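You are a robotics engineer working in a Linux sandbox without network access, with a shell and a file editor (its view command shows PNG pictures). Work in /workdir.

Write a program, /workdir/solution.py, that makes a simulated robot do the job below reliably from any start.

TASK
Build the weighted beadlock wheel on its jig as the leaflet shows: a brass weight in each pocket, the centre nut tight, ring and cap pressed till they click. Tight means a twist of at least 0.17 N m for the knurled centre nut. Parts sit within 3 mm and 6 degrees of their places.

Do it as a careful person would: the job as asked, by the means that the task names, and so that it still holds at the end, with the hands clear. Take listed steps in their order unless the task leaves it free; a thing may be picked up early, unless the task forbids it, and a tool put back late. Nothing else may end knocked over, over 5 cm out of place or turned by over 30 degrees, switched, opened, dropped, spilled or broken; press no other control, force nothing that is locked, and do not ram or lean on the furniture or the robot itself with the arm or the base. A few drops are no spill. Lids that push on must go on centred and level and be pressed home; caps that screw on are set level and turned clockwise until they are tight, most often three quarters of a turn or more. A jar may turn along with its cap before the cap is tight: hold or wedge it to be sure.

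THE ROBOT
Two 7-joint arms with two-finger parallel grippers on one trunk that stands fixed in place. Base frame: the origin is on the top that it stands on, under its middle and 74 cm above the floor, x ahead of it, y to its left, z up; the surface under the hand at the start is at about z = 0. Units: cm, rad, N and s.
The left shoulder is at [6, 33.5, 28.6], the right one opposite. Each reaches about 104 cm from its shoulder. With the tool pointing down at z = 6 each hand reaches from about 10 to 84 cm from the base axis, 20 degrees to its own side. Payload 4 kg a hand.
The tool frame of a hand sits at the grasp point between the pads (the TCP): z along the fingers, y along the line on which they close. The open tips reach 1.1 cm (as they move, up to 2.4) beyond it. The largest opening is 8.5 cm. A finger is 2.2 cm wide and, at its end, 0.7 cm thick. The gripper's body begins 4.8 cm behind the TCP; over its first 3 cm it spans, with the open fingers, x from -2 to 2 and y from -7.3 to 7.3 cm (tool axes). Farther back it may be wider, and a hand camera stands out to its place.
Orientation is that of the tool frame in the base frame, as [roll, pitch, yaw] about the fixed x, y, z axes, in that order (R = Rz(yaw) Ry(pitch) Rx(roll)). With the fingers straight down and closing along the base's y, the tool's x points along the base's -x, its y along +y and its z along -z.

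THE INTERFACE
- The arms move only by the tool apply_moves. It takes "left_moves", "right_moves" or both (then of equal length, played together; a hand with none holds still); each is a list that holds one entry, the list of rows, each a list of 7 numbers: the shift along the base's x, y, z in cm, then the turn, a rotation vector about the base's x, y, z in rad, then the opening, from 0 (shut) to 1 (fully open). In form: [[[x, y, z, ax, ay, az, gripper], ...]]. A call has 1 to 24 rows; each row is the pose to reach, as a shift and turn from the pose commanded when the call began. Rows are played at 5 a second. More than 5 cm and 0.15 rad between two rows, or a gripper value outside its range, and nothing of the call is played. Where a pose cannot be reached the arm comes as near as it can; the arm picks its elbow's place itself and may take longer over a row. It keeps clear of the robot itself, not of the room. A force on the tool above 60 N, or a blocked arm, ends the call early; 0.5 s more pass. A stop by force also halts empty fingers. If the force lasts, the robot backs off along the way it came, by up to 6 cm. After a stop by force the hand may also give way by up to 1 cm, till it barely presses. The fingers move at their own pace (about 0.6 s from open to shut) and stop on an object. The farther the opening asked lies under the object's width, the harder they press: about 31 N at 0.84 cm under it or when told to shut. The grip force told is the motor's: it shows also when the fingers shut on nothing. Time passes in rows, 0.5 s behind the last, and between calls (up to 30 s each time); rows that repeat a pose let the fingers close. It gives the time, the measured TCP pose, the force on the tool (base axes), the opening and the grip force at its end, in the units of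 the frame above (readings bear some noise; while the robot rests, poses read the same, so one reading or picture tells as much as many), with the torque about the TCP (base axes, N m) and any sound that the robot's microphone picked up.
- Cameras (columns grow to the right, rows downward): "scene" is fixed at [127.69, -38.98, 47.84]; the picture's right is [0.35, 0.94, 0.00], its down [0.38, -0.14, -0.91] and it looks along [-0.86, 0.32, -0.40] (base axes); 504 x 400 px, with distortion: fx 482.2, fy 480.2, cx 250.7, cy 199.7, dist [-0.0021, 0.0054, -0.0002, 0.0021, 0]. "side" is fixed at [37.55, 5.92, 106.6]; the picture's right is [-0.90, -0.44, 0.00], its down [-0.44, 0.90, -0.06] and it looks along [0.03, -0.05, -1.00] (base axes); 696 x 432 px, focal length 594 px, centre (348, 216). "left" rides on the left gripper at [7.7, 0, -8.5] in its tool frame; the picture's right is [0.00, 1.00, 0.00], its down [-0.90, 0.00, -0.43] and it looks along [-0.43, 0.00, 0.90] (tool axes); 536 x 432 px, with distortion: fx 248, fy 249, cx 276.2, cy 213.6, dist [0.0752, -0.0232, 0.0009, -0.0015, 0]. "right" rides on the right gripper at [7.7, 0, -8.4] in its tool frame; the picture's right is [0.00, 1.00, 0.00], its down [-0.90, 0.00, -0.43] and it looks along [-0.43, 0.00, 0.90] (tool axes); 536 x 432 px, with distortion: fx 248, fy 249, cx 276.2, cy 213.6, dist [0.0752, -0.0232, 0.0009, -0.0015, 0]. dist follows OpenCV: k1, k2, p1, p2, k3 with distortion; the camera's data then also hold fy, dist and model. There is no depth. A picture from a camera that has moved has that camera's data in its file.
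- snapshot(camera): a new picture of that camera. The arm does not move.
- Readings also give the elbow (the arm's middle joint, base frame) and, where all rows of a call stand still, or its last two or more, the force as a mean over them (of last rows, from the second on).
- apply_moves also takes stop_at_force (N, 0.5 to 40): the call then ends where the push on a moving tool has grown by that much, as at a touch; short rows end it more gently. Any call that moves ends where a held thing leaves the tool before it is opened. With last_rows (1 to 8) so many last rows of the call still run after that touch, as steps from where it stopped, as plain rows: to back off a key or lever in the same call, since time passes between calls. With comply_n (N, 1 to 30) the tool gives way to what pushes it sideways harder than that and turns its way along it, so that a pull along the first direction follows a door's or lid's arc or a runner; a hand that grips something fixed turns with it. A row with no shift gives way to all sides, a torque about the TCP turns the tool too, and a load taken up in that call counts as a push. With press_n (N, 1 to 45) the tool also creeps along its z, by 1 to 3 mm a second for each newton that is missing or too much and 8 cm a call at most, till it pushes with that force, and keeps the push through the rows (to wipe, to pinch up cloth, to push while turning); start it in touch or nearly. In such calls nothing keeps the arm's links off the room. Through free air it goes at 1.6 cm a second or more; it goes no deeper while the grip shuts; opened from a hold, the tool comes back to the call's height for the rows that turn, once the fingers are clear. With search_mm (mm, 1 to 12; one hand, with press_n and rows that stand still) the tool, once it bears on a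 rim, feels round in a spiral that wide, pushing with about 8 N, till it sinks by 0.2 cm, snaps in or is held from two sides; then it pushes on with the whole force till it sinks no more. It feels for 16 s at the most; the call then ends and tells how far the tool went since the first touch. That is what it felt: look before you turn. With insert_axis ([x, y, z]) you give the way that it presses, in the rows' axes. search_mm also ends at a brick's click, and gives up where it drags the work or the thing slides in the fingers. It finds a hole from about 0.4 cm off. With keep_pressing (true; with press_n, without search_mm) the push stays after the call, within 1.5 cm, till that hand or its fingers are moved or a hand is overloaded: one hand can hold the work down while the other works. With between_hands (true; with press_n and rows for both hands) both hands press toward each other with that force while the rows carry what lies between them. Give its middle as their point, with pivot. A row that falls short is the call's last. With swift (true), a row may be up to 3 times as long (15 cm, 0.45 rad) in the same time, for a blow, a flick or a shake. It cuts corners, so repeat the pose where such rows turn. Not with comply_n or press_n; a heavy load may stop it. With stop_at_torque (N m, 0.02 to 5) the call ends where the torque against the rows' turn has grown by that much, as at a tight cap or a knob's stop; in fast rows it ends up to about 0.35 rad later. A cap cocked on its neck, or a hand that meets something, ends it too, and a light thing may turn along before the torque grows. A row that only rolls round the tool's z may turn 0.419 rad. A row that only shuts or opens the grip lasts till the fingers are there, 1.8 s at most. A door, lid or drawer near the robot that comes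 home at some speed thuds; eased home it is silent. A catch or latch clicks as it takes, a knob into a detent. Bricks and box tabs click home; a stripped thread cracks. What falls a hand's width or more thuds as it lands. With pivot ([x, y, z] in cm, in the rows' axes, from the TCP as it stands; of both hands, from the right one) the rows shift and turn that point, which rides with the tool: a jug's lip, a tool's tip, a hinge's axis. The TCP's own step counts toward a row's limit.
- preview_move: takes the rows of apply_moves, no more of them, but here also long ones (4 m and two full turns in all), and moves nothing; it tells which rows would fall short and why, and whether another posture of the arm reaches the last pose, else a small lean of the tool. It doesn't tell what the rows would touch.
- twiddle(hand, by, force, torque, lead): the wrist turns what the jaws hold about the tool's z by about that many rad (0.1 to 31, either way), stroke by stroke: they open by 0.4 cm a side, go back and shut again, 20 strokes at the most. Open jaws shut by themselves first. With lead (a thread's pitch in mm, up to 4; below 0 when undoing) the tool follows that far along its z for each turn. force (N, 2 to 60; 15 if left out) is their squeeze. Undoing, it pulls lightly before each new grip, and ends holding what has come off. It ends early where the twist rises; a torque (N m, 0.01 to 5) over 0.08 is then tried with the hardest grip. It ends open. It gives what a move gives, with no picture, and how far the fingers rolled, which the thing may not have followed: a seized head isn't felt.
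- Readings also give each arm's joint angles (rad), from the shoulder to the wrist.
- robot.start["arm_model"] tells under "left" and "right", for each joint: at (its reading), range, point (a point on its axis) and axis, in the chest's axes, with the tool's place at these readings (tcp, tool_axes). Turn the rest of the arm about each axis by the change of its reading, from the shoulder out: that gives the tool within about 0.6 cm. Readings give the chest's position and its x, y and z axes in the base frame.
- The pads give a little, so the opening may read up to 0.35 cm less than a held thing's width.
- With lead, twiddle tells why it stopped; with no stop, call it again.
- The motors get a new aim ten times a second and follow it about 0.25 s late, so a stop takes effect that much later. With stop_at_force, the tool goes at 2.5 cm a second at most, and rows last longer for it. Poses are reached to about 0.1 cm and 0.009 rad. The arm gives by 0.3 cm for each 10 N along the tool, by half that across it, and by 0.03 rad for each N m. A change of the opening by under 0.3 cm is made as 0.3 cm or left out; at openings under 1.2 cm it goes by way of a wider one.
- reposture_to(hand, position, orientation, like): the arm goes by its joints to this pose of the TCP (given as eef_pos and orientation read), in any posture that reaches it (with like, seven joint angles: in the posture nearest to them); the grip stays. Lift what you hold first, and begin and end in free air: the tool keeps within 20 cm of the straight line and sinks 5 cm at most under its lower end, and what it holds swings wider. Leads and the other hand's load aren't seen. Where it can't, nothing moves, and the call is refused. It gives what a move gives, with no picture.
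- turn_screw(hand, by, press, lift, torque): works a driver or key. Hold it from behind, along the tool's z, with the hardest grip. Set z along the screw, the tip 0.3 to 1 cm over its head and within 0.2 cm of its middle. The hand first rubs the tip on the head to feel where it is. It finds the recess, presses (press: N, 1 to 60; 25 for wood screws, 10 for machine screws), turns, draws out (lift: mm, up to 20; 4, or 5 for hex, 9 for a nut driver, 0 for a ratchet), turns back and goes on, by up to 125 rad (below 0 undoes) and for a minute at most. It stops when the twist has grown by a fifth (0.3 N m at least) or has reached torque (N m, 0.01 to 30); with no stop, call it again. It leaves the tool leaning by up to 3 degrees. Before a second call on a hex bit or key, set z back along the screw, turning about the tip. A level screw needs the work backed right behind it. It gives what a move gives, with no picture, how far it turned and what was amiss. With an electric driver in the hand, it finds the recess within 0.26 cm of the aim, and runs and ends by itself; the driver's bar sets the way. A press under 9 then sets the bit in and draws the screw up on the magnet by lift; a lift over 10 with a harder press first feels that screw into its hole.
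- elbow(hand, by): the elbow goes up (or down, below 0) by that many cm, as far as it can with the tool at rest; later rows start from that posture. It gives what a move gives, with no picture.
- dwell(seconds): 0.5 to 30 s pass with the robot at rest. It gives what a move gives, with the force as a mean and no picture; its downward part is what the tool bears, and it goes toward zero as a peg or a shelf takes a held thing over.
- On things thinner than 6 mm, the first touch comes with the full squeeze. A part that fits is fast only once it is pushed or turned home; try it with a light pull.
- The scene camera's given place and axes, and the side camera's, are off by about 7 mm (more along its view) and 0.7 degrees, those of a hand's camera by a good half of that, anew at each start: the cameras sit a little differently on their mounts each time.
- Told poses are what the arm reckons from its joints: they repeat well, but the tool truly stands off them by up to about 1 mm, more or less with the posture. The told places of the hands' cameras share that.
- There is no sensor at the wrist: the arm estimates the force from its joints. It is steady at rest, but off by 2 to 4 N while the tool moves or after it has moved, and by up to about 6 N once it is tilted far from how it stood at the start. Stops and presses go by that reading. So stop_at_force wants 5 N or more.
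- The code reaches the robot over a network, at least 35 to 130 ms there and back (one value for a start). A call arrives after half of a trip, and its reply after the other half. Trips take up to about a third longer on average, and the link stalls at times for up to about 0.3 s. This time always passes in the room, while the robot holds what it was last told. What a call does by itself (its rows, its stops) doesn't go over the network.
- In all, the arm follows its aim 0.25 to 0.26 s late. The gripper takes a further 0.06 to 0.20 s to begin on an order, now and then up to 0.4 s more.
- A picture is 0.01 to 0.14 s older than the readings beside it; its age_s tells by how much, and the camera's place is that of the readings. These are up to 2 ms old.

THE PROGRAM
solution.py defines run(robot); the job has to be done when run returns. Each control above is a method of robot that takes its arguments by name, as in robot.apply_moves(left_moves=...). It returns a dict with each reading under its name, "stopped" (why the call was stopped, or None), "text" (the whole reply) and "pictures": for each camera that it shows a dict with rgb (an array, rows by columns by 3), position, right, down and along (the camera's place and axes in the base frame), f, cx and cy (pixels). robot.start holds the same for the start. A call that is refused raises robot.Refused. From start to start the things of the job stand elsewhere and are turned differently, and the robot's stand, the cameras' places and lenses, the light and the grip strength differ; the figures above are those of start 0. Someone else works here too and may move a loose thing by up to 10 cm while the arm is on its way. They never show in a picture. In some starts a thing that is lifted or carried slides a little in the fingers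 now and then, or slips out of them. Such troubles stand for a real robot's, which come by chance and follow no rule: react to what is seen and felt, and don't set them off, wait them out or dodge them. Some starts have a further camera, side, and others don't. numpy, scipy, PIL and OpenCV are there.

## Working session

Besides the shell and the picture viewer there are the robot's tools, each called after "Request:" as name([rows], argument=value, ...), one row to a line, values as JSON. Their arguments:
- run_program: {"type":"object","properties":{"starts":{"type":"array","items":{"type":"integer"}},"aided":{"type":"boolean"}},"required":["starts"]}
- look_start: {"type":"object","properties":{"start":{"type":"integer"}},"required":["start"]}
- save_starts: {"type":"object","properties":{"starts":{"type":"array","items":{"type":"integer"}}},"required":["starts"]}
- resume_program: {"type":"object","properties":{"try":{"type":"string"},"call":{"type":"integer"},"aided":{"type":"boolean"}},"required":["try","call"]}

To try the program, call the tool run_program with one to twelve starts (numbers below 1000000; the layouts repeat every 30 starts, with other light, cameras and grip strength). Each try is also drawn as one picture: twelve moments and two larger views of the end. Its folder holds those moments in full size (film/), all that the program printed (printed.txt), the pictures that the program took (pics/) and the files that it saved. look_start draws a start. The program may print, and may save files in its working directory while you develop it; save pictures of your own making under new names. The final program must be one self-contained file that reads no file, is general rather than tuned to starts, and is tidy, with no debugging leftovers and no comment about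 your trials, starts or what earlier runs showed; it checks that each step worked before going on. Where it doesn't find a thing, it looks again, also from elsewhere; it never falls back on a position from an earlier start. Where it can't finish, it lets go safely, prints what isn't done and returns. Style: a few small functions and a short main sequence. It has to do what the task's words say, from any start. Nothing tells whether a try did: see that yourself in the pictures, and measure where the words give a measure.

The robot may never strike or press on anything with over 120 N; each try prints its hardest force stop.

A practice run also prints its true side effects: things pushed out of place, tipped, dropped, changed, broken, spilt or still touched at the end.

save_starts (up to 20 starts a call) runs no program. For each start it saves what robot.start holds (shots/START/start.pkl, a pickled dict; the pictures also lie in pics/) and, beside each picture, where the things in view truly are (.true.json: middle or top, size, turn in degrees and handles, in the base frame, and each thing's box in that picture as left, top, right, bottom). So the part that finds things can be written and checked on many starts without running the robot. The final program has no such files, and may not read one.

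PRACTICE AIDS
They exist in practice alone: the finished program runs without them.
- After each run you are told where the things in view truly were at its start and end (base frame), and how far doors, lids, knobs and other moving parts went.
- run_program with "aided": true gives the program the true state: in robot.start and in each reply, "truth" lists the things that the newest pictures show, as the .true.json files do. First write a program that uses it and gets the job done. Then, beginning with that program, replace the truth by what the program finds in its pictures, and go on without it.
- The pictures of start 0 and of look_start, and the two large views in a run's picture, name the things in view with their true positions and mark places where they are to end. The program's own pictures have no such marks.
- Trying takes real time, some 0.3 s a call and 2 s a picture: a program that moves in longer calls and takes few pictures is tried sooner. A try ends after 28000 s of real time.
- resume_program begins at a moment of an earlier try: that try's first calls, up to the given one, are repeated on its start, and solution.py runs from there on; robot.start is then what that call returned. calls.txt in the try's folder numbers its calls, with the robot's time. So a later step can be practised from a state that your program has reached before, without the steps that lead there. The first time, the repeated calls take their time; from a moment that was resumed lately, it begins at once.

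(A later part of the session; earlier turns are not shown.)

View /workdir/pics/b.png

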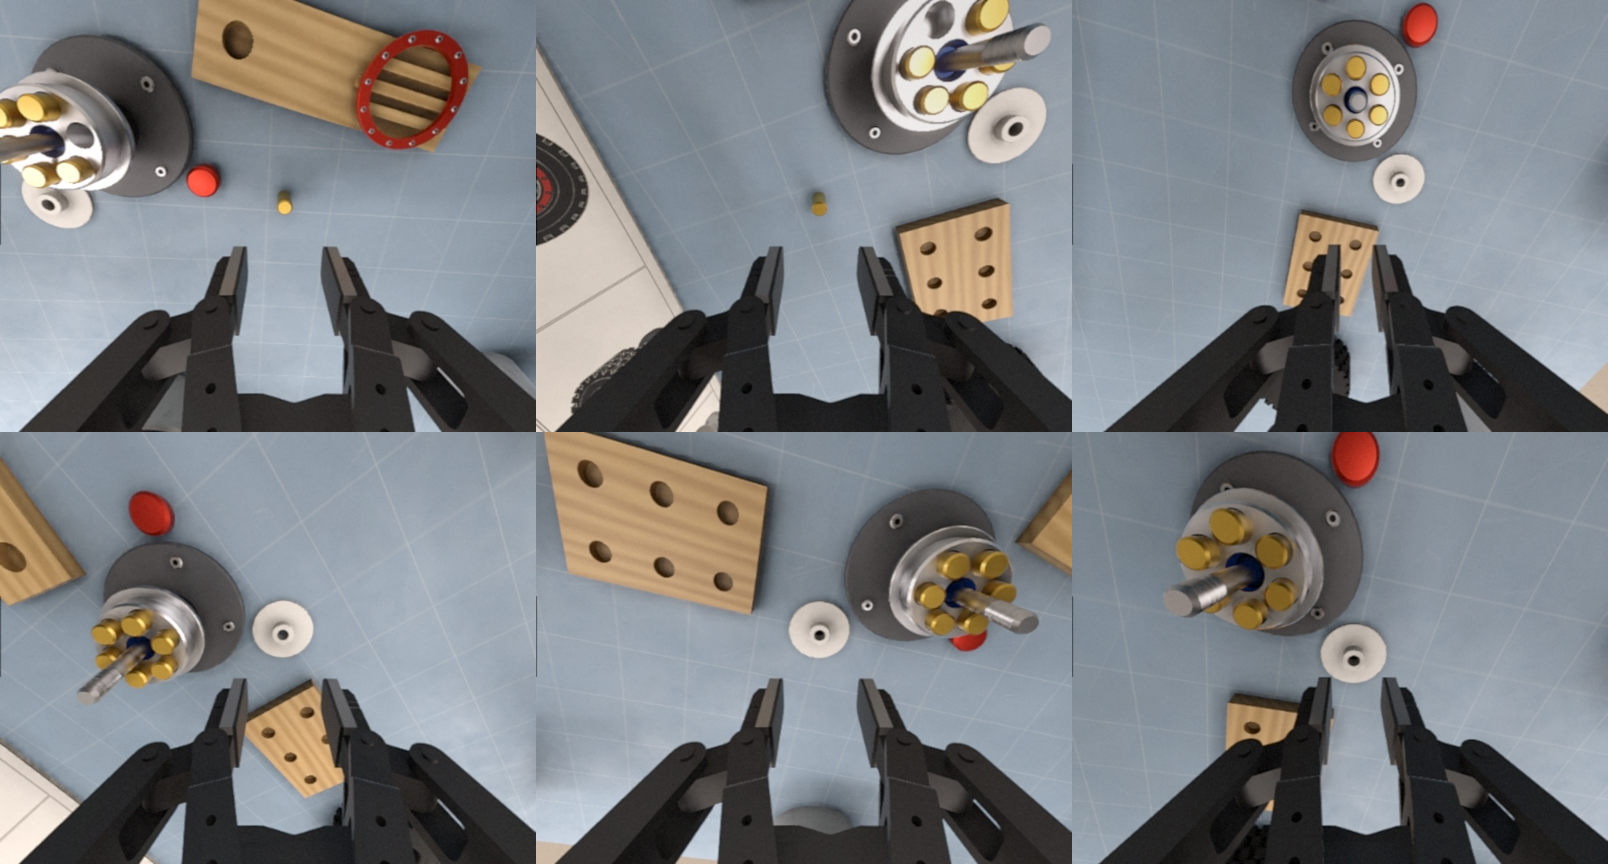

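```bash
cd /workdir && ls && wc -l src/*.py && diff -r src src_041 && echo same
```

```text
__pycache__
cam.py
capnut.pkl
cn.py
dev.py
dev_collect.py
dev_hook.py
e1.py
ed.py
ex1.py
ex2.py
ex3.py
ex4.py
ex5.py
ex6.py
ex7.py
ex7a.py
ex8.py
ex_cap.py
ex_cock.py
ex_drop.py
ex_fault.py
ex_flip.py
ex_hub.py
ex_keep.py
ex_ph.py
ex_ring.py
lg.sh
lib0.py
lib1.py
maps
mk_ex.py
mk_maps.py
mount8_left.npy
mount8_right.npy
odd.pkl
pics
runs
s1.txt
s2.txt
shots
sim.py
sim_d.py
sl.py
sm.sh
solution.py
src
src_021
src_025b
src_029b
src_033b
src_038
src_041
st.py
start0
t.py
t1.py
t_a.py
t_b.py
t_bundle.py
t_cal.py
t_cal2.py
t_col.py
t_det.py
t_e.py
t_fit.py
t_flip.py
t_flip2.py
t_geo.py
t_keep.py
t_lean.py
t_m.py
t_map.py
t_mast.py
t_odd.py
t_off.py
t_ov.py
t_pd.py
t_prof.py
t_r.py
t_recal.py
t_slips.py
t_slow.py
t_state.py
t_v.py
t_way.py
tr.py
vis.py
  353 src/a_base.py
   88 src/b_view.py
   60 src/c_survey.py
  219 src/d_fit.py
  113 src/e_plan.py
  209 src/f_bench.py
  308 src/g_handle.py
  259 src/h_build.py
 1609 total
same
```

```bash
cd /workdir && cat src/a_base.py src/b_view.py
```

```text
"""Builds the weighted beadlock wheel on its jig. Lengths are in cm, angles in rad, forces in N."""
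from contextlib import suppress
from dataclasses import dataclass, field
from functools import cache, cached_property
from heapq import heapify, heappop, heappush
from itertools import islice, product

import cv2
import numpy as np
from scipy import ndimage
from scipy.optimize import least_squares
from scipy.spatial.distance import cdist
from scipy.spatial.transform import Rotation

UP = np.array([0.0, 0.0, 1.0])
FLAT = np.eye(3)[:2]
WALLS = np.array([[1, 0, 0], [0, 1, -1], [0, 0, 0]])  # columns: the sides on which one may stand at the table
DIRECTIONS = np.arange(24) * np.pi / 12
FULL_OPENING = 8.5
CAMERA = np.array([7.7, 0, -8.5])  # in the tool's frame
UPPER_ARM, FOREARM, WRIST = 42.1, 31.4, 31.0  # the last from wrist to TCP
CLEAR_ROWS = 245  # picture rows above the fingers
COLOURS = 'mat', 'brass', 'wood', 'red', 'blue', 'dark', 'pale', 'glare'
EDGE = 1.0  # contrast of a faint edge
STATIONS = ((38, -1.0, (-2.0, 0, 2.0)), (38, -0.4, (2.2, 0, -2.2)),  # radius, swing, turns of the wrist
            (38, 0.5, (-2.0, 1.6)), (60, -0.55, (1.6, -1.6)))
FOUND, SURE = 0.17, 0.33  # the least quality of a fit that counts, and of one that leaves no doubt
TIGHT = -0.35  # the overlap with the generous shapes of its neighbours at which a last grasp is still felt for
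SLIDES = np.arange(-40, 41) * 0.03
CELL = 0.25
GRID = np.stack(np.meshgrid(np.arange(-8, 96, CELL), np.arange(-72, 72, CELL), 0, indexing='ij'), -1)[:, :, 0]


@dataclass
class Part:
    colours: tuple       # the colours that it may show
    profile: list        # stacked tubes: inner radius, outer radius, bottom, top
    signs: list          # how it shows from above: colours, height, inner radius, outer radius
    width: float = 0.0   # between the pads
    tip: float = 0.0     # height of the fingertips over its underside
    floor: float = 0.1   # the lowest that a corner of a leaning finger may come
    wall: float = 0.0    # how far off its axis it is gripped
    seat: float = 0.0    # height of its underside in the wheel
    slack: float = 0.15  # how far over its seat it may come to a stop

    @property
    def radius(self):
        return max(tube[1] for tube in self.profile)

    @property
    def height(self):
        return max(tube[3] for tube in self.profile)


MAT, BRASS, RED, BLUE, DARK, PALE = ('mat',), ('brass',), ('red',), ('blue',), ('dark',), ('pale',)
GREY = DARK + PALE
PARTS = {
    'jig': Part(GREY, [(0, 4.8, 0, 0.8), (0, 1.6, 0.8, 3.0)],
                [(GREY, 0.8, 2, 4.5), (GREY, 2.6, 0, 1.5), (MAT, 0.8, 5.2, 6)]),
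    'hub': Part(BLUE, [(0, 0.75, 0, 0.85), (0, 1.2, 0.85, 1.0), (0, 0.67, 1.0, 3.1), (0, 0.36, 3.1, 7.8)],
                [(BLUE, 0.8, 0, 0.7)], width=1.4, tip=1.3, floor=1.2, seat=2.2),
    'disc': Part(BRASS, [(0.77, 2.47, 0.05, 0.69)], [(BRASS, 0.8, 1, 2.3)], width=5.0, tip=0.15, seat=3.3),
    'inner rim': Part(GREY, [(0.7, 2.82, 0.1, 0.36), (0.7, 2.32, 0.36, 1.76)],
                      [(PALE, 0.8, 2.2, 2.7), (GREY, 1.6, 0, 2.2), (MAT, 0, 3.5, 4.2)],
                      width=4.7, tip=0.7, floor=0.5, seat=4.0),
    'weight': Part(BRASS, [(0, 0.52, 0.03, 2.04), (0, 0.4, 2.04, 2.2)], [(BRASS, 1.6, 0, 0.4)],
                   width=1.1, tip=1.4, seat=4.4, slack=0.22),
    'plate': Part(PALE, [(0.38, 2.3, 0.05, 0.28), (0.38, 0.77, 0.28, 1.1)], [(PALE, 0, 0.8, 2), (MAT, 0, 2.6, 3)],
                  width=1.6, tip=0.45, floor=0.4, seat=6.6),
    'tyre': Part(GREY, [(2.41, 5.35, 0.03, 3.73)], [(DARK, 3.8, 2.8, 5.2), (MAT, 0, 7.5, 8.5)],
                 width=3.15, tip=2.75, floor=1.5, wall=3.77, seat=4.4),
    'outer rim': Part(GREY, [(1.92, 2.87, 0.45, 0.82), (1.92, 2.13, 0.82, 1.22), (0.39, 1.08, 0, 1.22)],
                      [(PALE, 0.8, 2.2, 2.7), (GREY, 0.8, 0, 1), (MAT, 0, 3.5, 4.2)],
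                      width=5.7, tip=0.25, seat=7.8, slack=0.3),
    'ring': Part(RED, [(2.22, 2.83, 0.05, 0.49)], [(RED, (0, 2.6), 2.2, 2.85)], width=5.7, tip=0.1, seat=8.7),
    'nut': Part(GREY, [(0.4, 1.14, 0.07, 1.08), (0.4, 0.74, 1.08, 1.53)], [(DARK, 0.8, 0, 1), (MAT, 0, 2, 2.6)],
                width=2.4, tip=0.2, seat=9.7),
    'cap': Part(RED, [(0.85, 1.13, 0.06, 0.6), (0, 1.13, 0.6, 0.88), (0, 0.97, 0.88, 1.2)],
                [(RED, 0.8, 0, 1), (MAT, 0, 2, 2.6)], width=2.3, tip=0.3, seat=10.2),
}
ORDER = 'hub', 'disc', 'inner rim', *['weight'] * 6, 'plate', 'tyre', 'outer rim', 'ring', 'nut', 'cap'
SHAFT_TOP, BLOCK_TOP, REST_TOP = 10.0, 1.2, 2.2
TOPPLING = 'hub', 'weight', 'nut', 'cap'
LOOKALIKES = 'inner rim', 'plate', 'outer rim'
# How far up its axis a part is gripped that lies the wrong way, and how far the hand may lean to set it down.
RIGHTING = {'hub': (2.3, -1.1, 0.75), 'weight': (1.2, -0.75, 0.62),
            'nut': (0.65, -0.98, 0.66), 'cap': (0.6, -0.98, 0.66)}
# Where a part may come to rest on the wheel: how far from the shaft, and at which heights.
PERCHES = {'weight': (1.4, [5.8, 6.6]), 'outer rim': (4.3, [8.15]), 'ring': (4.3, [8.4]),
           'nut': (4.3, [8.15]), 'cap': (4.3, [8.15])}


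@dataclass(eq=False)
class Thing:
    name: str
    position: np.ndarray  # the middle of its underside
    axis: np.ndarray = field(default_factory=UP.copy)
    quality: float = 0.0

    @property
    def part(self):
        return PARTS[self.name]

    @property
    def middle(self):
        return self.position + self.axis * self.part.height / 2

    @property
    def bulk(self):
        """As the middle, but for the hub in its thick end."""
        return self.position + self.axis * min(self.part.height / 2, 1.2)

    @property
    def upright(self):
        return self.axis[2] > 0.99

    @property
    def leaning(self):
        return self.name not in TOPPLING and not self.upright and not self.upturned

    @property
    def upturned(self):
        return self.axis[2] < -0.5

    @property
    def on_wheel(self):
        return self.ground > 3.1

    @cached_property
    def ground(self):
        return balls_of(self)[:, 2].min()

    @property
    def reversed(self):
        return Thing(self.name, self.position + self.axis * self.part.height, -self.axis, self.quality)

    @cached_property
    def frame(self):
        return Rotation.align_vectors([self.axis], [UP])[0].as_matrix()


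class Failed(Exception):
    """A step did not work; it may be tried again."""


class Dropped(Failed):
    """A part fell, and has to be looked for."""


class Stuck(Exception):
    """The job cannot go on."""


# ---------------------------------------------------------------- geometry

def wrap(angle):
    return (angle + np.pi) % (2 * np.pi) - np.pi


def heading(angle):
    return np.stack([np.cos(angle), np.sin(angle), 0 * angle], -1)


def at_height(point, z):
    return np.array([point[0], point[1], z], float)


def apart(a, b):
    """Distance as seen from above."""
    return np.linalg.norm(np.asarray(a)[..., :2] - np.asarray(b)[..., :2], axis=-1)


def tool_axes(yaw, tilt=0.0):
    """Fingers down, the camera toward yaw, the wrist leaning toward the camera by tilt."""
    c, s, upright, leaning = np.cos(yaw), np.sin(yaw), np.cos(tilt), np.sin(tilt)
    return np.array([[c * upright, s, -c * leaning], [s * upright, -c, -s * leaning], [-leaning, 0, -upright]])


def backed_off(position, axes, rise):
    return position + axes[:, 2] * rise / axes[2, 2]


def tip_reach(width):
    """How far the fingertips stand beyond the TCP at an opening."""
    return np.sqrt(32.66 - (width / 2 - 0.6) ** 2) - 3.3


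# ---------------------------------------------------------------- the arms

class Arm:
    def __init__(self, robot, hand):
        self.robot, self.hand = robot, hand
        self.side = 1 if hand == 'left' else -1
        self.shoulder = np.array([6.0, 33.2 * self.side, 28.6])
        self.reading = robot.start
        self.asked = min(self.opening, FULL_OPENING)
        self.mount = np.zeros(6)
        self.edges = np.full(3, np.inf)  # how far the table goes on ahead, to the left and to the right
        self.jig = None   # where this arm's readings have the jig
        self.load = None  # the thing in the fingers, in the tool's frame
        self.sighted = None  # how it showed when it was taken
        self.trail = []  # the poses by which it came
        self.clicked = False  # whether what it took last has clicked home

    @property
    def position(self):
        return np.array(self.reading[self.hand + '_eef_pos'])

    @property
    def axes(self):
        return Rotation.from_euler('xyz', self.reading[self.hand + '_orientation']).as_matrix()

    @property
    def opening(self):
        return self.reading[self.hand + '_opening']

    @property
    def joints(self):
        return self.reading[self.hand + '_joint angles']

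    @property
    def yaw(self):
        return np.arctan2(self.axes[0, 1], -self.axes[1, 1])

    @property
    def tilt(self):
        return np.arcsin(-self.axes[2, 0])

    def outward(self, point):
        return np.arctan2(point[1] - self.shoulder[1], point[0] - self.shoulder[0])

    def station(self, radius, swing, z):
        """A point by its distance from the shoulder and its swing away from the other arm."""
        return at_height(self.shoulder + radius * heading(swing * self.side), z)

    def drawn_in(self, direction):
        """A pose high over everything on the table."""
        return at_height(self.shoulder + 39 * heading(direction), 35), direction, 0.0

    def told(self, words):
        return words in self.reading['text']

    def play(self, poses, **options):
        """Runs through the poses; tells whether the last one was reached."""
        for first in range(0, len(poses), 23):
            rows = np.array([[*(p - self.position), *Rotation.from_matrix(axes @ self.axes.T).as_rotvec(),
                              self.asked / FULL_OPENING] for p, axes in poses[first:first + 23]])
            if np.linalg.norm(rows[0, :3]) > 4.5 or np.linalg.norm(rows[0, 3:6]) > 0.14:
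                rows = np.vstack([[*rows[0, :6] / 2, rows[0, 6]], rows])
            self.reading = self.robot.apply_moves(**{self.hand + '_moves': [rows.tolist()]}, **options)
            self.clicked |= self.told('snap')
            if self.load and self.told('left the tool') and not self.clicked:
                lost, self.load = self.load, None
                self.open_to(lost.part.width + 0.6)
                raise Dropped(f'the {lost.name} slipped out of the fingers')
            if self.reading['stopped'] or self.told('out of reach'):
                return False
        return True

    def line(self, position, axes=None, step=4.0, **options):
        shift = position - self.position
        turn = Rotation.from_matrix((self.axes if axes is None else axes) @ self.axes.T).as_rotvec()
        rows = int(max(np.linalg.norm(shift) / step, np.linalg.norm(turn) / 0.12)) + 1
        return self.play([(self.position + t * shift, Rotation.from_rotvec(t * turn).as_matrix() @ self.axes)
                          for t in np.arange(1, rows + 1) / rows], **options)

    def route(self, goal, height=0.0, origin=None):
        """Poses that back off to a height, swing the wrist round the shoulder and come in along the fingers.

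        Goal and origin are each a position, a yaw and a tilt."""
        def polar(place, yaw, tilt, height):
            place = backed_off(place, tool_axes(yaw, tilt), max(height - place[2], 0))
            wrist = place - WRIST * tool_axes(yaw, tilt)[:, 2]
            return [apart(wrist, self.shoulder), self.outward(wrist), place[2], wrap(yaw - self.outward(wrist)), tilt]

        def pose(radius, swing, z, turn, tilt):
            axes = tool_axes(swing + turn, tilt)
            return at_height(self.shoulder + radius * heading(swing) + WRIST * axes[:, 2], z), axes

        roll = 0 if origin else -self.side * self.joints[6]
        origin = origin or (self.position, self.yaw, self.tilt)
        marks = np.array([polar(*origin, 0), polar(*origin, height), polar(*goal, height), polar(*goal, 0)])
        marks[:2, 3] = roll + wrap(marks[:2, 3] - roll)
        poses = [pose(*marks[0])]
        for begin, end in zip(marks, marks[1:]):
            d = abs(end - begin)
            length = np.linalg.norm([d[0], d[1] * max(begin[0], end[0]), d[2]])
            length += WRIST * np.hypot(d[4], (d[1] + d[3]) * max(abs(begin[4]), abs(end[4])))
            rows = int(np.ceil(max(length / 3, np.hypot(d[1] + d[3], d[4]) / 0.13)))
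            poses += [pose(*mark) for mark in np.linspace(begin, end, rows + 1)[1:]]
        return poses

    def settle(self, position, axes):
        """Goes to a pose nearby as exactly as the arm can."""
        self.line(position, axes)
        for _ in range(2):
            if np.linalg.norm(position - self.position) > 0.04:
                self.line(0.3 * self.position + 0.7 * position, axes)

    def feel(self, position, axes=None, step=0.25):
        """Goes slowly and stops at a touch; tells whether the way was free."""
        return self.line(position, axes, step, stop_at_force=6)

    def press(self, force, rows=8, **options):
        self.play([(self.position, self.axes)] * rows, press_n=force, **options)

    def back_off(self, rise):
        self.line(backed_off(self.position, self.axes, rise), step=2)

    def rise_to(self, z):
        for _ in range(3):
            if self.position[2] < z - 0.3:
                self.line(at_height(self.position, z), step=1.5)

    def retrace(self):
        """Goes back the way that it came."""
        if self.trail:
            last = max(np.argmin([np.linalg.norm(place - self.position) for place, _ in self.trail]) - 1, 0)
            self.line(*self.trail[last], step=2)
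            self.play(self.trail[last::-1])

    def unfold(self):
        """Brings an arm whose shoulder is turned over backward into the usual posture."""
        if self.joints[1] < -0.1 or abs(self.joints[0]) > 1.7:
            self.rise_to(36)
            place = self.station(38, -0.2, 38)
            orientation = Rotation.from_matrix(tool_axes(self.outward(place))).as_euler('xyz')
            self.reading = self.robot.reposture_to(hand=self.hand, position=place.tolist(),
                                                   orientation=orientation.tolist(), like=[0.2, 0.3, 0, 1.3, 0, 1.5, 0])

    @property
    def held(self):
        """The load as it stands in the room."""
        return Thing(self.load.name, self.position + self.axes @ self.load.position, self.axes @ self.load.axis)

    def over(self, point):
        """How far the load stands over a point; the readings leave out that the arm gives under a push."""
        return self.held.position[2] + 0.02 * self.reading[self.hand + '_wrist_force'][2] - point[2]

    def take_in(self, thing):
        self.load = Thing(thing.name, (thing.position - self.position) @ self.axes, thing.axis @ self.axes)
        self.clicked = False

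    def let_go(self, gap=0.9):
        self.load = None
        self.open_to(self.opening + gap)

    def open_to(self, width):
        self.asked = float(np.clip(width, 0, FULL_OPENING))
        self.play([(self.position, self.axes)])

    def look(self):
        return View(self.robot.snapshot(camera=self.hand)['pictures'][self.hand], self)


# ---------------------------------------------------------------- pictures

class View:
    """A hand camera's picture with the place that it was taken from."""

    def __init__(self, picture, arm):
        self.picture, self.arm = picture, arm
        self.rgb, self.known = picture['rgb'], {}
        self.hand = arm.position, arm.axes, arm.opening
        self.correct(arm.mount)

    def correct(self, mount):
        """Applies the shift and turn by which the camera sits off its told place."""
        axes = np.array([self.picture[name] for name in ('right', 'down', 'along')]).T
        self.eye = self.picture['position'] + axes @ mount[:3]
        self.axes = axes @ Rotation.from_rotvec(mount[3:]).as_matrix()
        return self

    def project(self, points):
        lens = self.picture
        local = (points - self.eye) @ self.axes
        x, y = (local[..., i] / np.maximum(local[..., 2], 1e-3) for i in (0, 1))
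        k1, k2, p1, p2, k3 = lens.get('dist', np.zeros(5))
        r2 = np.minimum(x * x + y * y, 2.5)
        gain = 1 + r2 * (k1 + r2 * (k2 + r2 * k3))
        column = lens['f'] * (x * gain + 2 * p1 * x * y + p2 * (r2 + 2 * x * x)) + lens['cx']
        row = lens.get('fy', lens['f']) * (y * gain + p1 * (r2 + 2 * y * y) + 2 * p2 * x * y) + lens['cy']
        return np.clip(np.stack([column, row], -1), -1e4, 1e4)

    def sample(self, image, pixels):
        flat = pixels.reshape(-1, pixels.shape[-2], 2).astype(np.float32)
        values = cv2.remap(np.asarray(image, np.float32), flat, None, cv2.INTER_LINEAR)
        return values.reshape(pixels.shape[:-1] + image.shape[2:])

    def blurred(self, width):
        return cv2.GaussianBlur(self.rgb.astype(np.float32), (0, 0), width)

    @cached_property
    def tone(self):
        return np.sqrt(self.blurred(0.7) + 4)

    @cached_property
    def colours(self):
        """How well each pixel suits each of COLOURS, judged against the blue of the mat."""
        log = np.log(self.blurred(0.6) + 8)
        top = log[:CLEAR_ROWS:3, ::3].reshape(-1, 3)
        top = top[top.mean(1) >= min(4.2, np.median(top.mean(1)))]
        blueness = top[:, 2] - top[:, 0]
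        matlike = abs(blueness - np.percentile(blueness, 85, method='lower')) < 0.1
        r, g, b = np.moveaxis(log - np.median(top[matlike], 0), -1, 0)
        warmth, light = r - b, (r + g + b) / 3
        brass = ramp(g - b - 1.5 * (r - g), 0.03, 0.18) * ramp(warmth, 0.35, 0.6)
        red = ramp(r - g, 0.5, 0.8)
        wood = ramp(warmth, 0.55, 0.75) * (1 - brass) * (1 - red)
        blue = ramp(warmth, -0.25, -0.6)
        mat = ramp(abs(warmth), 0.16, 0.09) * ramp(light, -1.0, -0.7)
        grey = ramp(warmth, 0.6, 0.45) * (1 - blue) * (1 - mat) * (1 - brass)
        glare = ramp(self.rgb.min(-1), 180.0, 220.0) * ramp(self.rgb[..., 0], 235.0, 250.0)
        maps = mat, brass, wood, red, blue, grey * ramp(light, -0.3, -0.6), grey * ramp(light, -0.6, -0.3), glare
        return dict(zip(COLOURS, (m.astype(np.float16) for m in maps)))

    def suits(self, colours):
        """How well each pixel may belong to a thing of these colours; glare may lie on anything."""
        if colours not in self.known:
            suits = sum(self.colours[name].astype(np.float32) for name in colours)
            self.known[colours] = np.maximum(suits, self.colours['glare'])
        return self.known[colours]


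def ramp(values, zero, one):
    return np.clip((values - zero) / (one - zero), 0, 1)


def overlay(views, grid, z):
    """The views' mean opinion on the colour at each grid point, were it at height z."""
    points = (grid + z * UP).astype(np.float32)
    sums, total = dict.fromkeys(COLOURS, 0), 1e-3
    for view in views:
        pixels = view.project(points)
        ray = points - view.eye
        weight = (abs(ray[..., 2]) / 40) * (1600 / (ray * ray).sum(-1)) ** 1.5
        weight *= view.sample(np.ones_like(view.rgb[:CLEAR_ROWS, :, 0]), pixels) > 0.99
        total = total + weight
        for name in COLOURS:
            sums[name] = sums[name] + weight * view.sample(view.colours[name], pixels)
    return {name: (sums[name] / (total + 0.3 * (name != 'mat'))).astype(np.float32) for name in COLOURS}
```

```bash
cd /workdir && cat src/c_survey.py src/d_fit.py src/e_plan.py
```

```text
# ---------------------------------------------------------------- the table as a whole

def ring_mean(image, inner, outer):
    steps = np.arange(-int(outer / CELL), int(outer / CELL) + 1) * CELL
    radius = np.hypot(*np.meshgrid(steps, steps))
    kernel = ((radius >= inner) & (radius <= outer)).astype(np.float32)
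    return cv2.filter2D(image, -1, kernel / kernel.sum())


def clearing(free):
    """Each cell's distance from the nearest cell that is not free."""
    return ndimage.distance_transform_edt(free) * CELL


def cell(points):
    index = np.rint((np.asarray(points)[..., :2] - GRID[0, 0, :2]) / CELL).astype(int)
    return tuple(np.moveaxis(np.clip(index, 0, np.array(GRID.shape[:2]) - 1), -1, 0))


class Survey:
    """What a set of views from high up shows: the mat, the wood, what stands tall, likely places of parts."""

    def __init__(self, views, heights=(0, 0.8, 1.6, 2.6, 3.8)):
        self.layers = {z: overlay(views, GRID, z) for z in heights}
        self.mat = self.layers[0]['mat'] > 0.3
        robot = (apart(GRID, [0, 0]) < 5.8) | (apart(abs(GRID), [6, 33.2]) < 5.2) | (GRID[..., 0] < -3)
        self.tall = (clearing(clearing(~self.mat) <= 8) < 11.5) & ~self.mat
        self.table = ~self.tall & ~robot

    @property
    def wood(self):
        return self.table & (self.layers[0.8]['wood'] + self.layers[1.6]['wood'] > 0.8)

    @property
    def edges(self):
        return np.percentile(GRID[self.mat] @ WALLS, 99.8, axis=0)

    def shows_mat(self, place):
        return self.mat[apart(GRID, place) < 8].mean() > 0.4

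    def likeness(self, signs):
        score = self.table.astype(np.float32)
        for colours, heights, inner, outer in signs:
            score *= np.max([ring_mean(sum(self.layers[z][colour] for colour in colours), inner, outer)
                             for z in np.atleast_1d(heights)], 0)
        return score

    def candidates(self, name, count, taken):
        """The likeliest places of a part, away from the things that are accounted for."""
        score, found = self.likeness(PARTS[name].signs), []
        for thing in taken:
            if thing.name != 'jig' or PARTS[name].colours[0] in GREY:
                score[apart(GRID, thing.position) < thing.part.radius + 0.4 * PARTS[name].radius] = 0
        while len(found) < count and score.max() > 0.12:
            best = np.unravel_index(score.argmax(), score.shape)
            found.append(Thing(name, GRID[best] + 2.2 * UP * (name == 'ring'), quality=float(score[best])))
            score[apart(GRID, GRID[best]) < PARTS[name].radius + 1] = 0
        return found


# ---------------------------------------------------------------- fitting a part's shape to close views

def circle(radius, z, spacing):
    count = int(np.clip(2 * np.pi * radius / spacing, 6, 160))
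    angles = np.arange(count) * 2 * np.pi / count
    return radius * heading(angles) + z * UP, heading(angles + np.pi / 2)


def in_sight(thing, view, local):
    """Which points of a thing neither it nor the fingers hide from the camera."""
    eye = (view.eye - thing.position) @ thing.frame
    rays = (eye - local) / np.linalg.norm(eye - local, axis=1, keepdims=True)
    path = local[:, None] + rays[:, None] * np.geomspace(0.1, 7, 45)[:, None]
    radius, z = np.hypot(path[..., 0], path[..., 1]), path[..., 2]
    position, axes, opening = view.hand
    hidden = hand_gap(thing.position + path @ thing.frame.T, position, axes, hand_boxes(opening)[:3]) < -0.02
    for inner, outer, bottom, top in thing.part.profile:
        hidden |= (radius >= inner + 0.02 * (inner > 0)) & (radius < outer - 0.02) & (z > bottom) & (z < top)
    pixels = view.project(thing.position + local @ thing.frame.T)
    return ~hidden.any(1) & (pixels > 4).all(1) & (pixels < np.array(view.rgb.shape[1::-1]) - 5).all(1)


def outline(thing, view):
    """The edges of a thing that a view should show: points from its position, and their normals in the picture."""
    eye = (view.eye - thing.position) @ thing.frame
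    lines = []
    for inner, outer, bottom, top in thing.part.profile:
        near, far = (top, bottom) if eye[2] > top else (bottom, top)
        lines += [circle(outer, near, 0.15), circle(outer, far, 0.3)] + [circle(inner, near, 0.15)] * (inner > 0)
        if np.hypot(*eye[:2]) > 2 * outer:
            z = np.arange(bottom + 0.15, top - 0.1, 0.15)[:, None]
            for turn in np.array([-1, 1]) * np.arccos(outer / np.hypot(*eye[:2])):
                lines.append((outer * heading(np.arctan2(eye[1], eye[0]) + turn) + z * UP, 0 * z + UP))
    local, tangents = map(np.vstack, zip(*lines))
    seen = in_sight(thing, view, local)
    points, tangents = local[seen] @ thing.frame.T, tangents[seen] @ thing.frame.T
    along = view.project(thing.position + points + 0.05 * tangents) - view.project(thing.position + points)
    return points, along[:, ::-1] * [1, -1] / (np.linalg.norm(along, axis=1, keepdims=True) + 1e-9)


def skin(thing, view):
    """Points on the faces of a thing that a view should show, from its position; not on the hub's steel shaft."""
    local = np.vstack([circle(radius, z, 0.4)[0] for inner, outer, bottom, top in thing.part.profile if top < 7
                       for radius, z in [*product([(inner + outer) / 2], (bottom, top)), (outer, (bottom + top) / 2)]])
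    return local[in_sight(thing, view, local)] @ thing.frame.T


def contrast(view, pixels, normals):
    """How much more the picture changes across an edge than along it."""
    def change(step):
        return np.linalg.norm(view.sample(view.tone, pixels + step) - view.sample(view.tone, pixels - step), axis=-1)
    return np.maximum(change(normals) - change(normals[..., ::-1] * [1, -1]), 0)


def nearest_edges(view, points, normals, reach):
    """For each point the strongest edge within reach pixels, and its strength."""
    steps = np.arange(-reach, reach + 0.01, 0.25)
    pixels = view.project(points)
    strength = contrast(view, pixels[:, None] + normals[:, None] * steps[:, None], normals[:, None])
    strength = ndimage.gaussian_filter1d(strength, 1.5, axis=1)
    peak = np.clip(strength.argmax(1), 1, len(steps) - 2)
    before, top, after = (strength[np.arange(len(peak)), peak + i] for i in (-1, 0, 1))
    offset = steps[peak] + 0.125 * np.clip((after - before) / (2 * top - before - after + 1e-9), -2, 2)
    return pixels + normals * offset[:, None], top * (top >= np.maximum(before, after))


def match(thing, views, shifts):
    """How well edges and colour agree with the views, for each of some shifts of a thing."""
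    edges, hues = [np.zeros((len(shifts), 1))], [np.zeros((len(shifts), 1))]
    origins = (thing.position + shifts)[:, None]
    for view in views:
        (points, normals), faces = outline(thing, view), skin(thing, view)
        if len(points) and len(faces):
            strength = contrast(view, view.project(origins + points), normals)
            edges.append(strength / (strength + EDGE))
            hues.append(view.sample(view.suits(thing.part.colours), view.project(origins + faces)))
    return np.hstack(edges).mean(1) * np.hstack(hues).mean(1)


def sweep(thing, views, steps, span):
    """The best fitting pose on a grid of shifts round a thing."""
    counts = [np.arange(-int(s / 0.12), int(s / 0.12) + 1) * 0.12 for s in span]
    shifts = np.stack(np.meshgrid(*counts), -1).reshape(-1, len(span)) @ np.array(steps)
    score = match(thing, views, shifts)
    return Thing(thing.name, thing.position + shifts[score.argmax()], thing.axis, score.max())


def refine(thing, views, shifts, turns=()):
    """Draws a thing's outline onto the edges nearby, by the given shifts and turns about its middle."""
    shifts, turns = np.reshape(shifts, (-1, 3)), np.reshape(turns, (-1, 3))

    def moved(x, points):
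        turn = Rotation.from_rotvec(x[len(shifts):] @ turns / 2)
        return thing.middle + x[:len(shifts)] @ shifts + turn.apply(points - thing.middle)

    def errors(x):
        return np.concatenate([x] + [((view.project(moved(x, points)) - pixels) * normals).sum(1) * trust
                                     for view, points, normals, pixels, trust in pairs])

    for reach in (2.5, 1.5, 1.5):
        pairs = []
        for view in views:
            points, normals = outline(thing, view)
            if len(points):
                pixels, strength = nearest_edges(view, thing.position + points, normals, reach)
                pairs.append((view, thing.position + points, normals, pixels, strength / (strength + EDGE)))
        x = least_squares(errors, np.zeros(len(shifts) + len(turns)), loss='soft_l1', f_scale=0.2).x
        position, ahead = moved(x, np.array([thing.position, thing.position + thing.axis]))
        thing = Thing(thing.name, position, ahead - position)
    thing.quality = match(thing, views, np.zeros((1, 3)))[0]
    return thing


def lying(thing, direction):
    """A standing part laid on its side; the hub rests on its flange and its tip."""
    part, along = thing.part, heading(direction)
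    if thing.name == 'hub':
        return Thing('hub', thing.position + 1.32 * UP - 1.2 * along, np.cos(0.115) * along - np.sin(0.115) * UP)
    return Thing(thing.name, thing.position + part.radius * UP - part.height / 2 * along, along)


def crispness(thing, views):
    """How much of a thing's outline lies right on the crest of an edge."""
    strength = np.concatenate([nearest_edges(view, thing.position + points, normals, 1.25)[1]
                               for view in views for points, normals in [outline(thing, view)] if len(points)] + [[0]])
    return np.mean(strength / (strength + EDGE))


def face_down(ring, views):
    """Whether the ring's twelve bolt heads are missing from the side that shows."""
    angles = np.arange(144) * np.pi / 72
    heads = ring.middle + 2.53 * heading(angles) + 0.25 * UP
    return max(abs(np.mean(np.exp(12j * angles) * view.sample(view.tone, view.project(heads))[:, 1]))
               for view in views) < 0.15


def resting(name, place, levels):
    """A part upright, and if it may topple also on its side, at some heights."""
    poses = [Thing(name, at_height(place, z)) for z in levels]
    return poses + [lying(pose, direction) for pose in poses for direction in DIRECTIONS if name in TOPPLING]


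def usual_poses(guess, jig):
    """How a part may stand or lie at a place; one that fell over the jig may hang on the shaft or lie on the wheel."""
    name, away = guess.name, apart(guess.position, jig)
    if away < 0.5:
        radius, levels = PERCHES.get(name, (0, ()))
        return [Thing(name, at_height(jig, guess.part.seat + z)) for z in np.arange(0, 2.6, 0.2)] + [
            pose for place in jig + radius * heading(DIRECTIONS[::2]) for pose in resting(name, place, levels)]
    names = LOOKALIKES if name in LOOKALIKES else [name]
    levels = {'weight': [0.8, BLOCK_TOP], 'ring': [REST_TOP]}.get(name, [])
    return [guess] + [Thing(name, at_height(guess.bulk, z)) for z in levels] + [
        pose for name in names for pose in resting(name, guess.bulk, [0, 0.8] if away < 5.5 else [0])]


def odd_poses(guess, level):
    """How a part may lie on top of something or lean against it; the plate may also lean on its own boss."""
    leaning = [Thing(guess.name, at_height(guess.bulk, level + guess.part.radius * np.sin(tilt)),
                     np.cos(tilt) * UP + np.sin(tilt) * heading(direction))
               for tilt, direction in product((0.17, 0.32, 0.47, 0.62), DIRECTIONS) if guess.name not in TOPPLING]
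    return resting(guess.name, guess.bulk, level + np.arange(0.4, 2.5, 0.4)) + leaning + [
        pose.reversed for pose in leaning[:len(DIRECTIONS)] if guess.name == 'plate']


def best_of(poses, views, count=1):
    return sorted((sweep(pose, views, FLAT, (1.2, 1.2)) for pose in poses), key=lambda thing: -thing.quality)[:count]


def right_way_round(thing, guess, views):
    """Tells the top of a part from its underside where the two have nearly the same outline."""
    if thing.name == 'ring' and not thing.leaning:
        return thing if face_down(thing, views) == thing.upturned else thing.reversed
    if thing.name in ('nut', 'cap'):
        other = refine(thing.reversed, views, FLAT, () if thing.upright else UP)
        expected = {t: t.upright or t.axis[:2] @ guess.axis[:2] > 0.7 for t in (thing, other)}
        return max(expected, key=lambda t: crispness(t, views) * (1 + 0.14 * expected[t]))
    return thing


def recognise(guess, views, jig):
    """The part and pose that best explain close views of a place."""
    thing, = best_of(best_of(usual_poses(guess, jig), views), views)
    return right_way_round(refine(thing, views, FLAT, () if thing.upright else UP), guess, views)


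def recognise_odd(guess, views):
    """As recognise, for a part that fell or was pushed onto something."""
    poses = odd_poses(guess, guess.part.seat - 0.7 if guess.on_wheel else 0)
    things = [refine(pose, views, np.eye(3), FLAT if pose.name not in TOPPLING else () if pose.upright else UP)
              for pose in best_of(poses, views, 4)]
    thing = max(things, key=lambda thing: thing.quality)
    thing = refine(Thing(thing.name, thing.position), views, np.eye(3)) if thing.upright else thing
    return right_way_round(thing, guess, views)


def calibrate(arm, views, jig):
    """Finds how the hand's camera sits, and where this arm has the jig, from the far rim of the jig's base."""
    rim, tangents = circle(4.82, 0.6, 0.25)

    def errors(x):
        return np.concatenate([x[:3] * 0.75, x[3:6] * 40] + [
            ((view.correct(x[:6]).project(at_height(x[6:], 0) + points) - pixels) * normals).sum(1)
            for view, points, normals, pixels in pairs])

    x = np.r_[arm.mount, jig[:2]]
    for reach in (16, 10, 6, 3, 2):
        pairs, centre = [], at_height(x[6:], 0)
        for view in views:
            pixels = view.correct(x[:6]).project(centre + rim)
            normals = (view.project(centre + rim + 0.05 * tangents) - pixels)[:, ::-1] * [1, -1]
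            normals /= np.linalg.norm(normals, axis=1, keepdims=True) + 1e-9
            pixels, strength = nearest_edges(view, centre + rim, normals, reach)
            use = (strength > EDGE / 2) & (((view.eye - centre - rim) * rim)[:, :2].sum(1) < 0)
            use &= in_sight(Thing('jig', centre), view, rim + 0.2 * UP)
            pairs.append((view, rim[use], normals[use], pixels[use]))
        x = least_squares(errors, x, loss='soft_l1', f_scale=0.3, x_scale=[1, 1, 1, 0.05, 0.05, 0.05, 1, 1]).x
    return x[:6], at_height(x[6:], 0), np.median(abs(errors(x)))


# ---------------------------------------------------------------- keeping clear

def hand_boxes(opening):
    """The hand as boxes that run on backward from their ends: x from, x to, |y| from, |y| to, z of the end."""
    half, tip = opening / 2, tip_reach(opening)
    return [(-1.1, 1.1, half, half + 0.7, tip), (-1.1, 1.1, half, half + 1.3, tip - 0.6),
            (-2, 2, half, half + 3, tip - 3.7), (-2, 2, 0, 7.3, -4.8), (-4.6, 4.6, 0, 4.6, -7.8),
            (0, 10, 0, 2.5, -6.5), (-6.5, 0, 0, 3, -12), (-9, 9, 0, 4.6, -17)]


def hand_gap(points, position, axes, boxes):
    x, y, z = np.moveaxis((points - position) @ axes, -1, 0)
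    gaps = []
    for back, front, inner, outer, end in boxes:
        out = np.array([np.maximum(back - x, x - front), np.maximum(inner - abs(y), abs(y) - outer), z - end])
        gaps.append(np.linalg.norm(np.maximum(out, 0), axis=0) + np.minimum(out.max(0), 0))
    return np.min(gaps, 0)


def balls(points, radius):
    return np.c_[points, np.full(len(points), radius)]


def balls_of(thing):
    """A thing as small balls: x, y, z, radius."""
    local = np.vstack([circle(radius, z, 0.3)[0] for inner, outer, bottom, top in thing.part.profile
                       for radius, z in [(r, top) for r in np.arange(outer, inner, -0.8)]
                       + [(outer, z) for z in np.arange(bottom, top, 0.7)]])
    return balls(thing.position + local @ thing.frame.T, 0)


def robot_balls():
    """The mast with its foot and plate, and the two arms' columns."""
    foot = np.vstack([circle(4.2, z, 0.6)[0] for z in (1, 2, 3.2)] + [circle(3.3, z, 0.6)[0] for z in (5, 7)])
    plate = np.array([[x, y, 9.5] for x in np.arange(-9, 6.6, 0.7) for y in np.linspace(-1.8, 1.8, 7)])
    pole = np.linspace([0, 0, 10], [-15, 0, 70], 40)
    columns = np.vstack([np.linspace([6, y, 0], [6, y, 22], 15) for y in (-33.2, 33.2)])
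    return np.vstack([balls(foot, 1), balls(plate, 1.3), balls(pole, 2), balls(columns, 4.9)])


def scenery_balls(survey, jig):
    """The wooden pieces, and what stands tall as a slope that rises away from the jig like the leaflet."""
    cells = GRID[::4, ::4][survey.tall[::4, ::4]]
    toward = (jig - cells) / np.linalg.norm(jig - cells, axis=1, keepdims=True)
    depth = sum(survey.tall[cell(cells + toward * step)] for step in range(16))
    pieces, count = ndimage.label(ndimage.binary_fill_holes(survey.wood))
    broad = ndimage.maximum(clearing(pieces > 0), pieces, np.arange(count + 1)) > 3.1
    tops = GRID + np.where(broad[pieces], BLOCK_TOP, REST_TOP - 0.3)[..., None] * UP
    wood = tops[::2, ::2][ndimage.binary_opening(pieces > 0, iterations=2)[::2, ::2]]
    return np.vstack([balls(cells + 1.7 * depth[:, None] * UP, 0.5), balls(wood - 0.3 * UP, 0.3)])


def links(arm, position, axes):
    """Shoulder, elbow and wrist for a pose of the hand, and how far the arm is from the end of its easy reach."""
    wrist = position - WRIST * axes[:, 2]
    span = np.linalg.norm(wrist - arm.shoulder)
    along, hinge = (wrist - arm.shoulder) / span, heading(arm.outward(wrist) + np.pi / 2)
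    share = min((UPPER_ARM ** 2 - FOREARM ** 2 + span ** 2) / (2 * span), UPPER_ARM)
    elbow = arm.shoulder + share * along + np.sqrt(UPPER_ARM ** 2 - share ** 2) * np.cross(along, hinge)
    ahead = (elbow - arm.shoulder) @ heading(arm.outward(wrist))
    bend = np.cross(wrist - elbow, axes[:, 2])
    twist = np.arctan2(np.linalg.norm(np.cross(bend, hinge)), bend @ hinge)
    roll = np.arctan2(bend @ axes[:, 0], -bend @ axes[:, 1])
    kink = np.arctan2(np.linalg.norm(bend), (wrist - elbow) @ axes[:, 2])
    walls = np.maximum(arm.edges - 8, position @ WALLS + 0.5) - wrist @ WALLS
    other = np.linalg.norm(wrist - arm.shoulder * [1, -1, 1]) - 13 - 12 * apart(axes[:, 2], UP)
    ease = (*walls, other, apart(wrist, arm.shoulder) - 25.6, 71.5 - span, ahead / 2 - 3, wrist[0] + 5,
            3.3 * (1.15 - twist), 6 * (1.85 - kink), 1.25 * (2.5 - abs(roll)))
    return (arm.shoulder, elbow, wrist), min(ease)


def link_points(joints):
    return np.vstack([np.linspace(a, b, 9)[1:] for a, b in zip(joints, joints[1:])])


def room(arm, position, axes, opening, obstacles, load=None, slack=0.0):
    """The least gap that hand, load and arm leave to table and obstacles, up to 3 cm; -9 if out of reach."""
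    (joints, ease), boxes = links(arm, position, axes), hand_boxes(opening)
    if ease < -slack:
        return -9.0
    near = obstacles[apart(obstacles, position - 8 * axes[:, 2]) < 20]
    high = obstacles[(obstacles[:, 2] > 15) & (apart(obstacles, arm.shoulder) > 1)][::2]
    gaps = [hand_gap(near[:, :3], position, axes, boxes) - near[:, 3],
            cdist(link_points(joints), high[:, :3]) - high[:, 3] - 5,
            [2 * (position[2] + axes[2] @ [x, 0, box[4]]) - 0.3 for box in boxes[2:] for x in box[:2]]]
    if load:
        body = balls_of(Thing(load.name, position + axes @ load.position, axes @ load.axis))[::5]
        gaps.append(cdist(body[:, :3], near[:, :3]) - near[:, 3])
    return min(np.min(gap, initial=3) for gap in gaps)


def sees(position, axes, thing, obstacles):
    """Whether nothing stands between the hand's camera and a thing."""
    ray, away = np.linspace(position + axes @ CAMERA, thing.middle, 50), apart(obstacles, thing.middle)
    high = obstacles[(obstacles[:, 2] > thing.middle[2] + 2) & (away > thing.part.radius + 0.2) & (away < 25)]
    return (cdist(ray, high[:, :3]) > high[:, 3] + 0.4).all()


def clear_route(arm, goal, obstacles, opening, origin=None):
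    """The lowest route that keeps clear, but for where it leaves or nears a tight place; None if there is none."""
    def gap(pose):
        return room(arm, *pose, opening, obstacles, arm.load, slack)

    routes = [arm.route(goal, height, origin) for height in (0, 9, 12, 15, 19, 23, 28, 35)]
    slack = max(1, 0.3 - links(arm, *routes[0][0])[1])
    first, last = gap(routes[0][0]), gap(routes[0][-1])
    for margin, poses in product((1.4, 0.8), routes):
        rising = 0.2 * np.arange(len(poses)) - 0.3
        needed = np.minimum(np.minimum(first + rising, last + rising[::-1]), margin)
        if all(gap(poses[i]) > needed[i] for i in np.argsort(np.arange(len(poses)) * 0.618 % 1)):
            return poses
```

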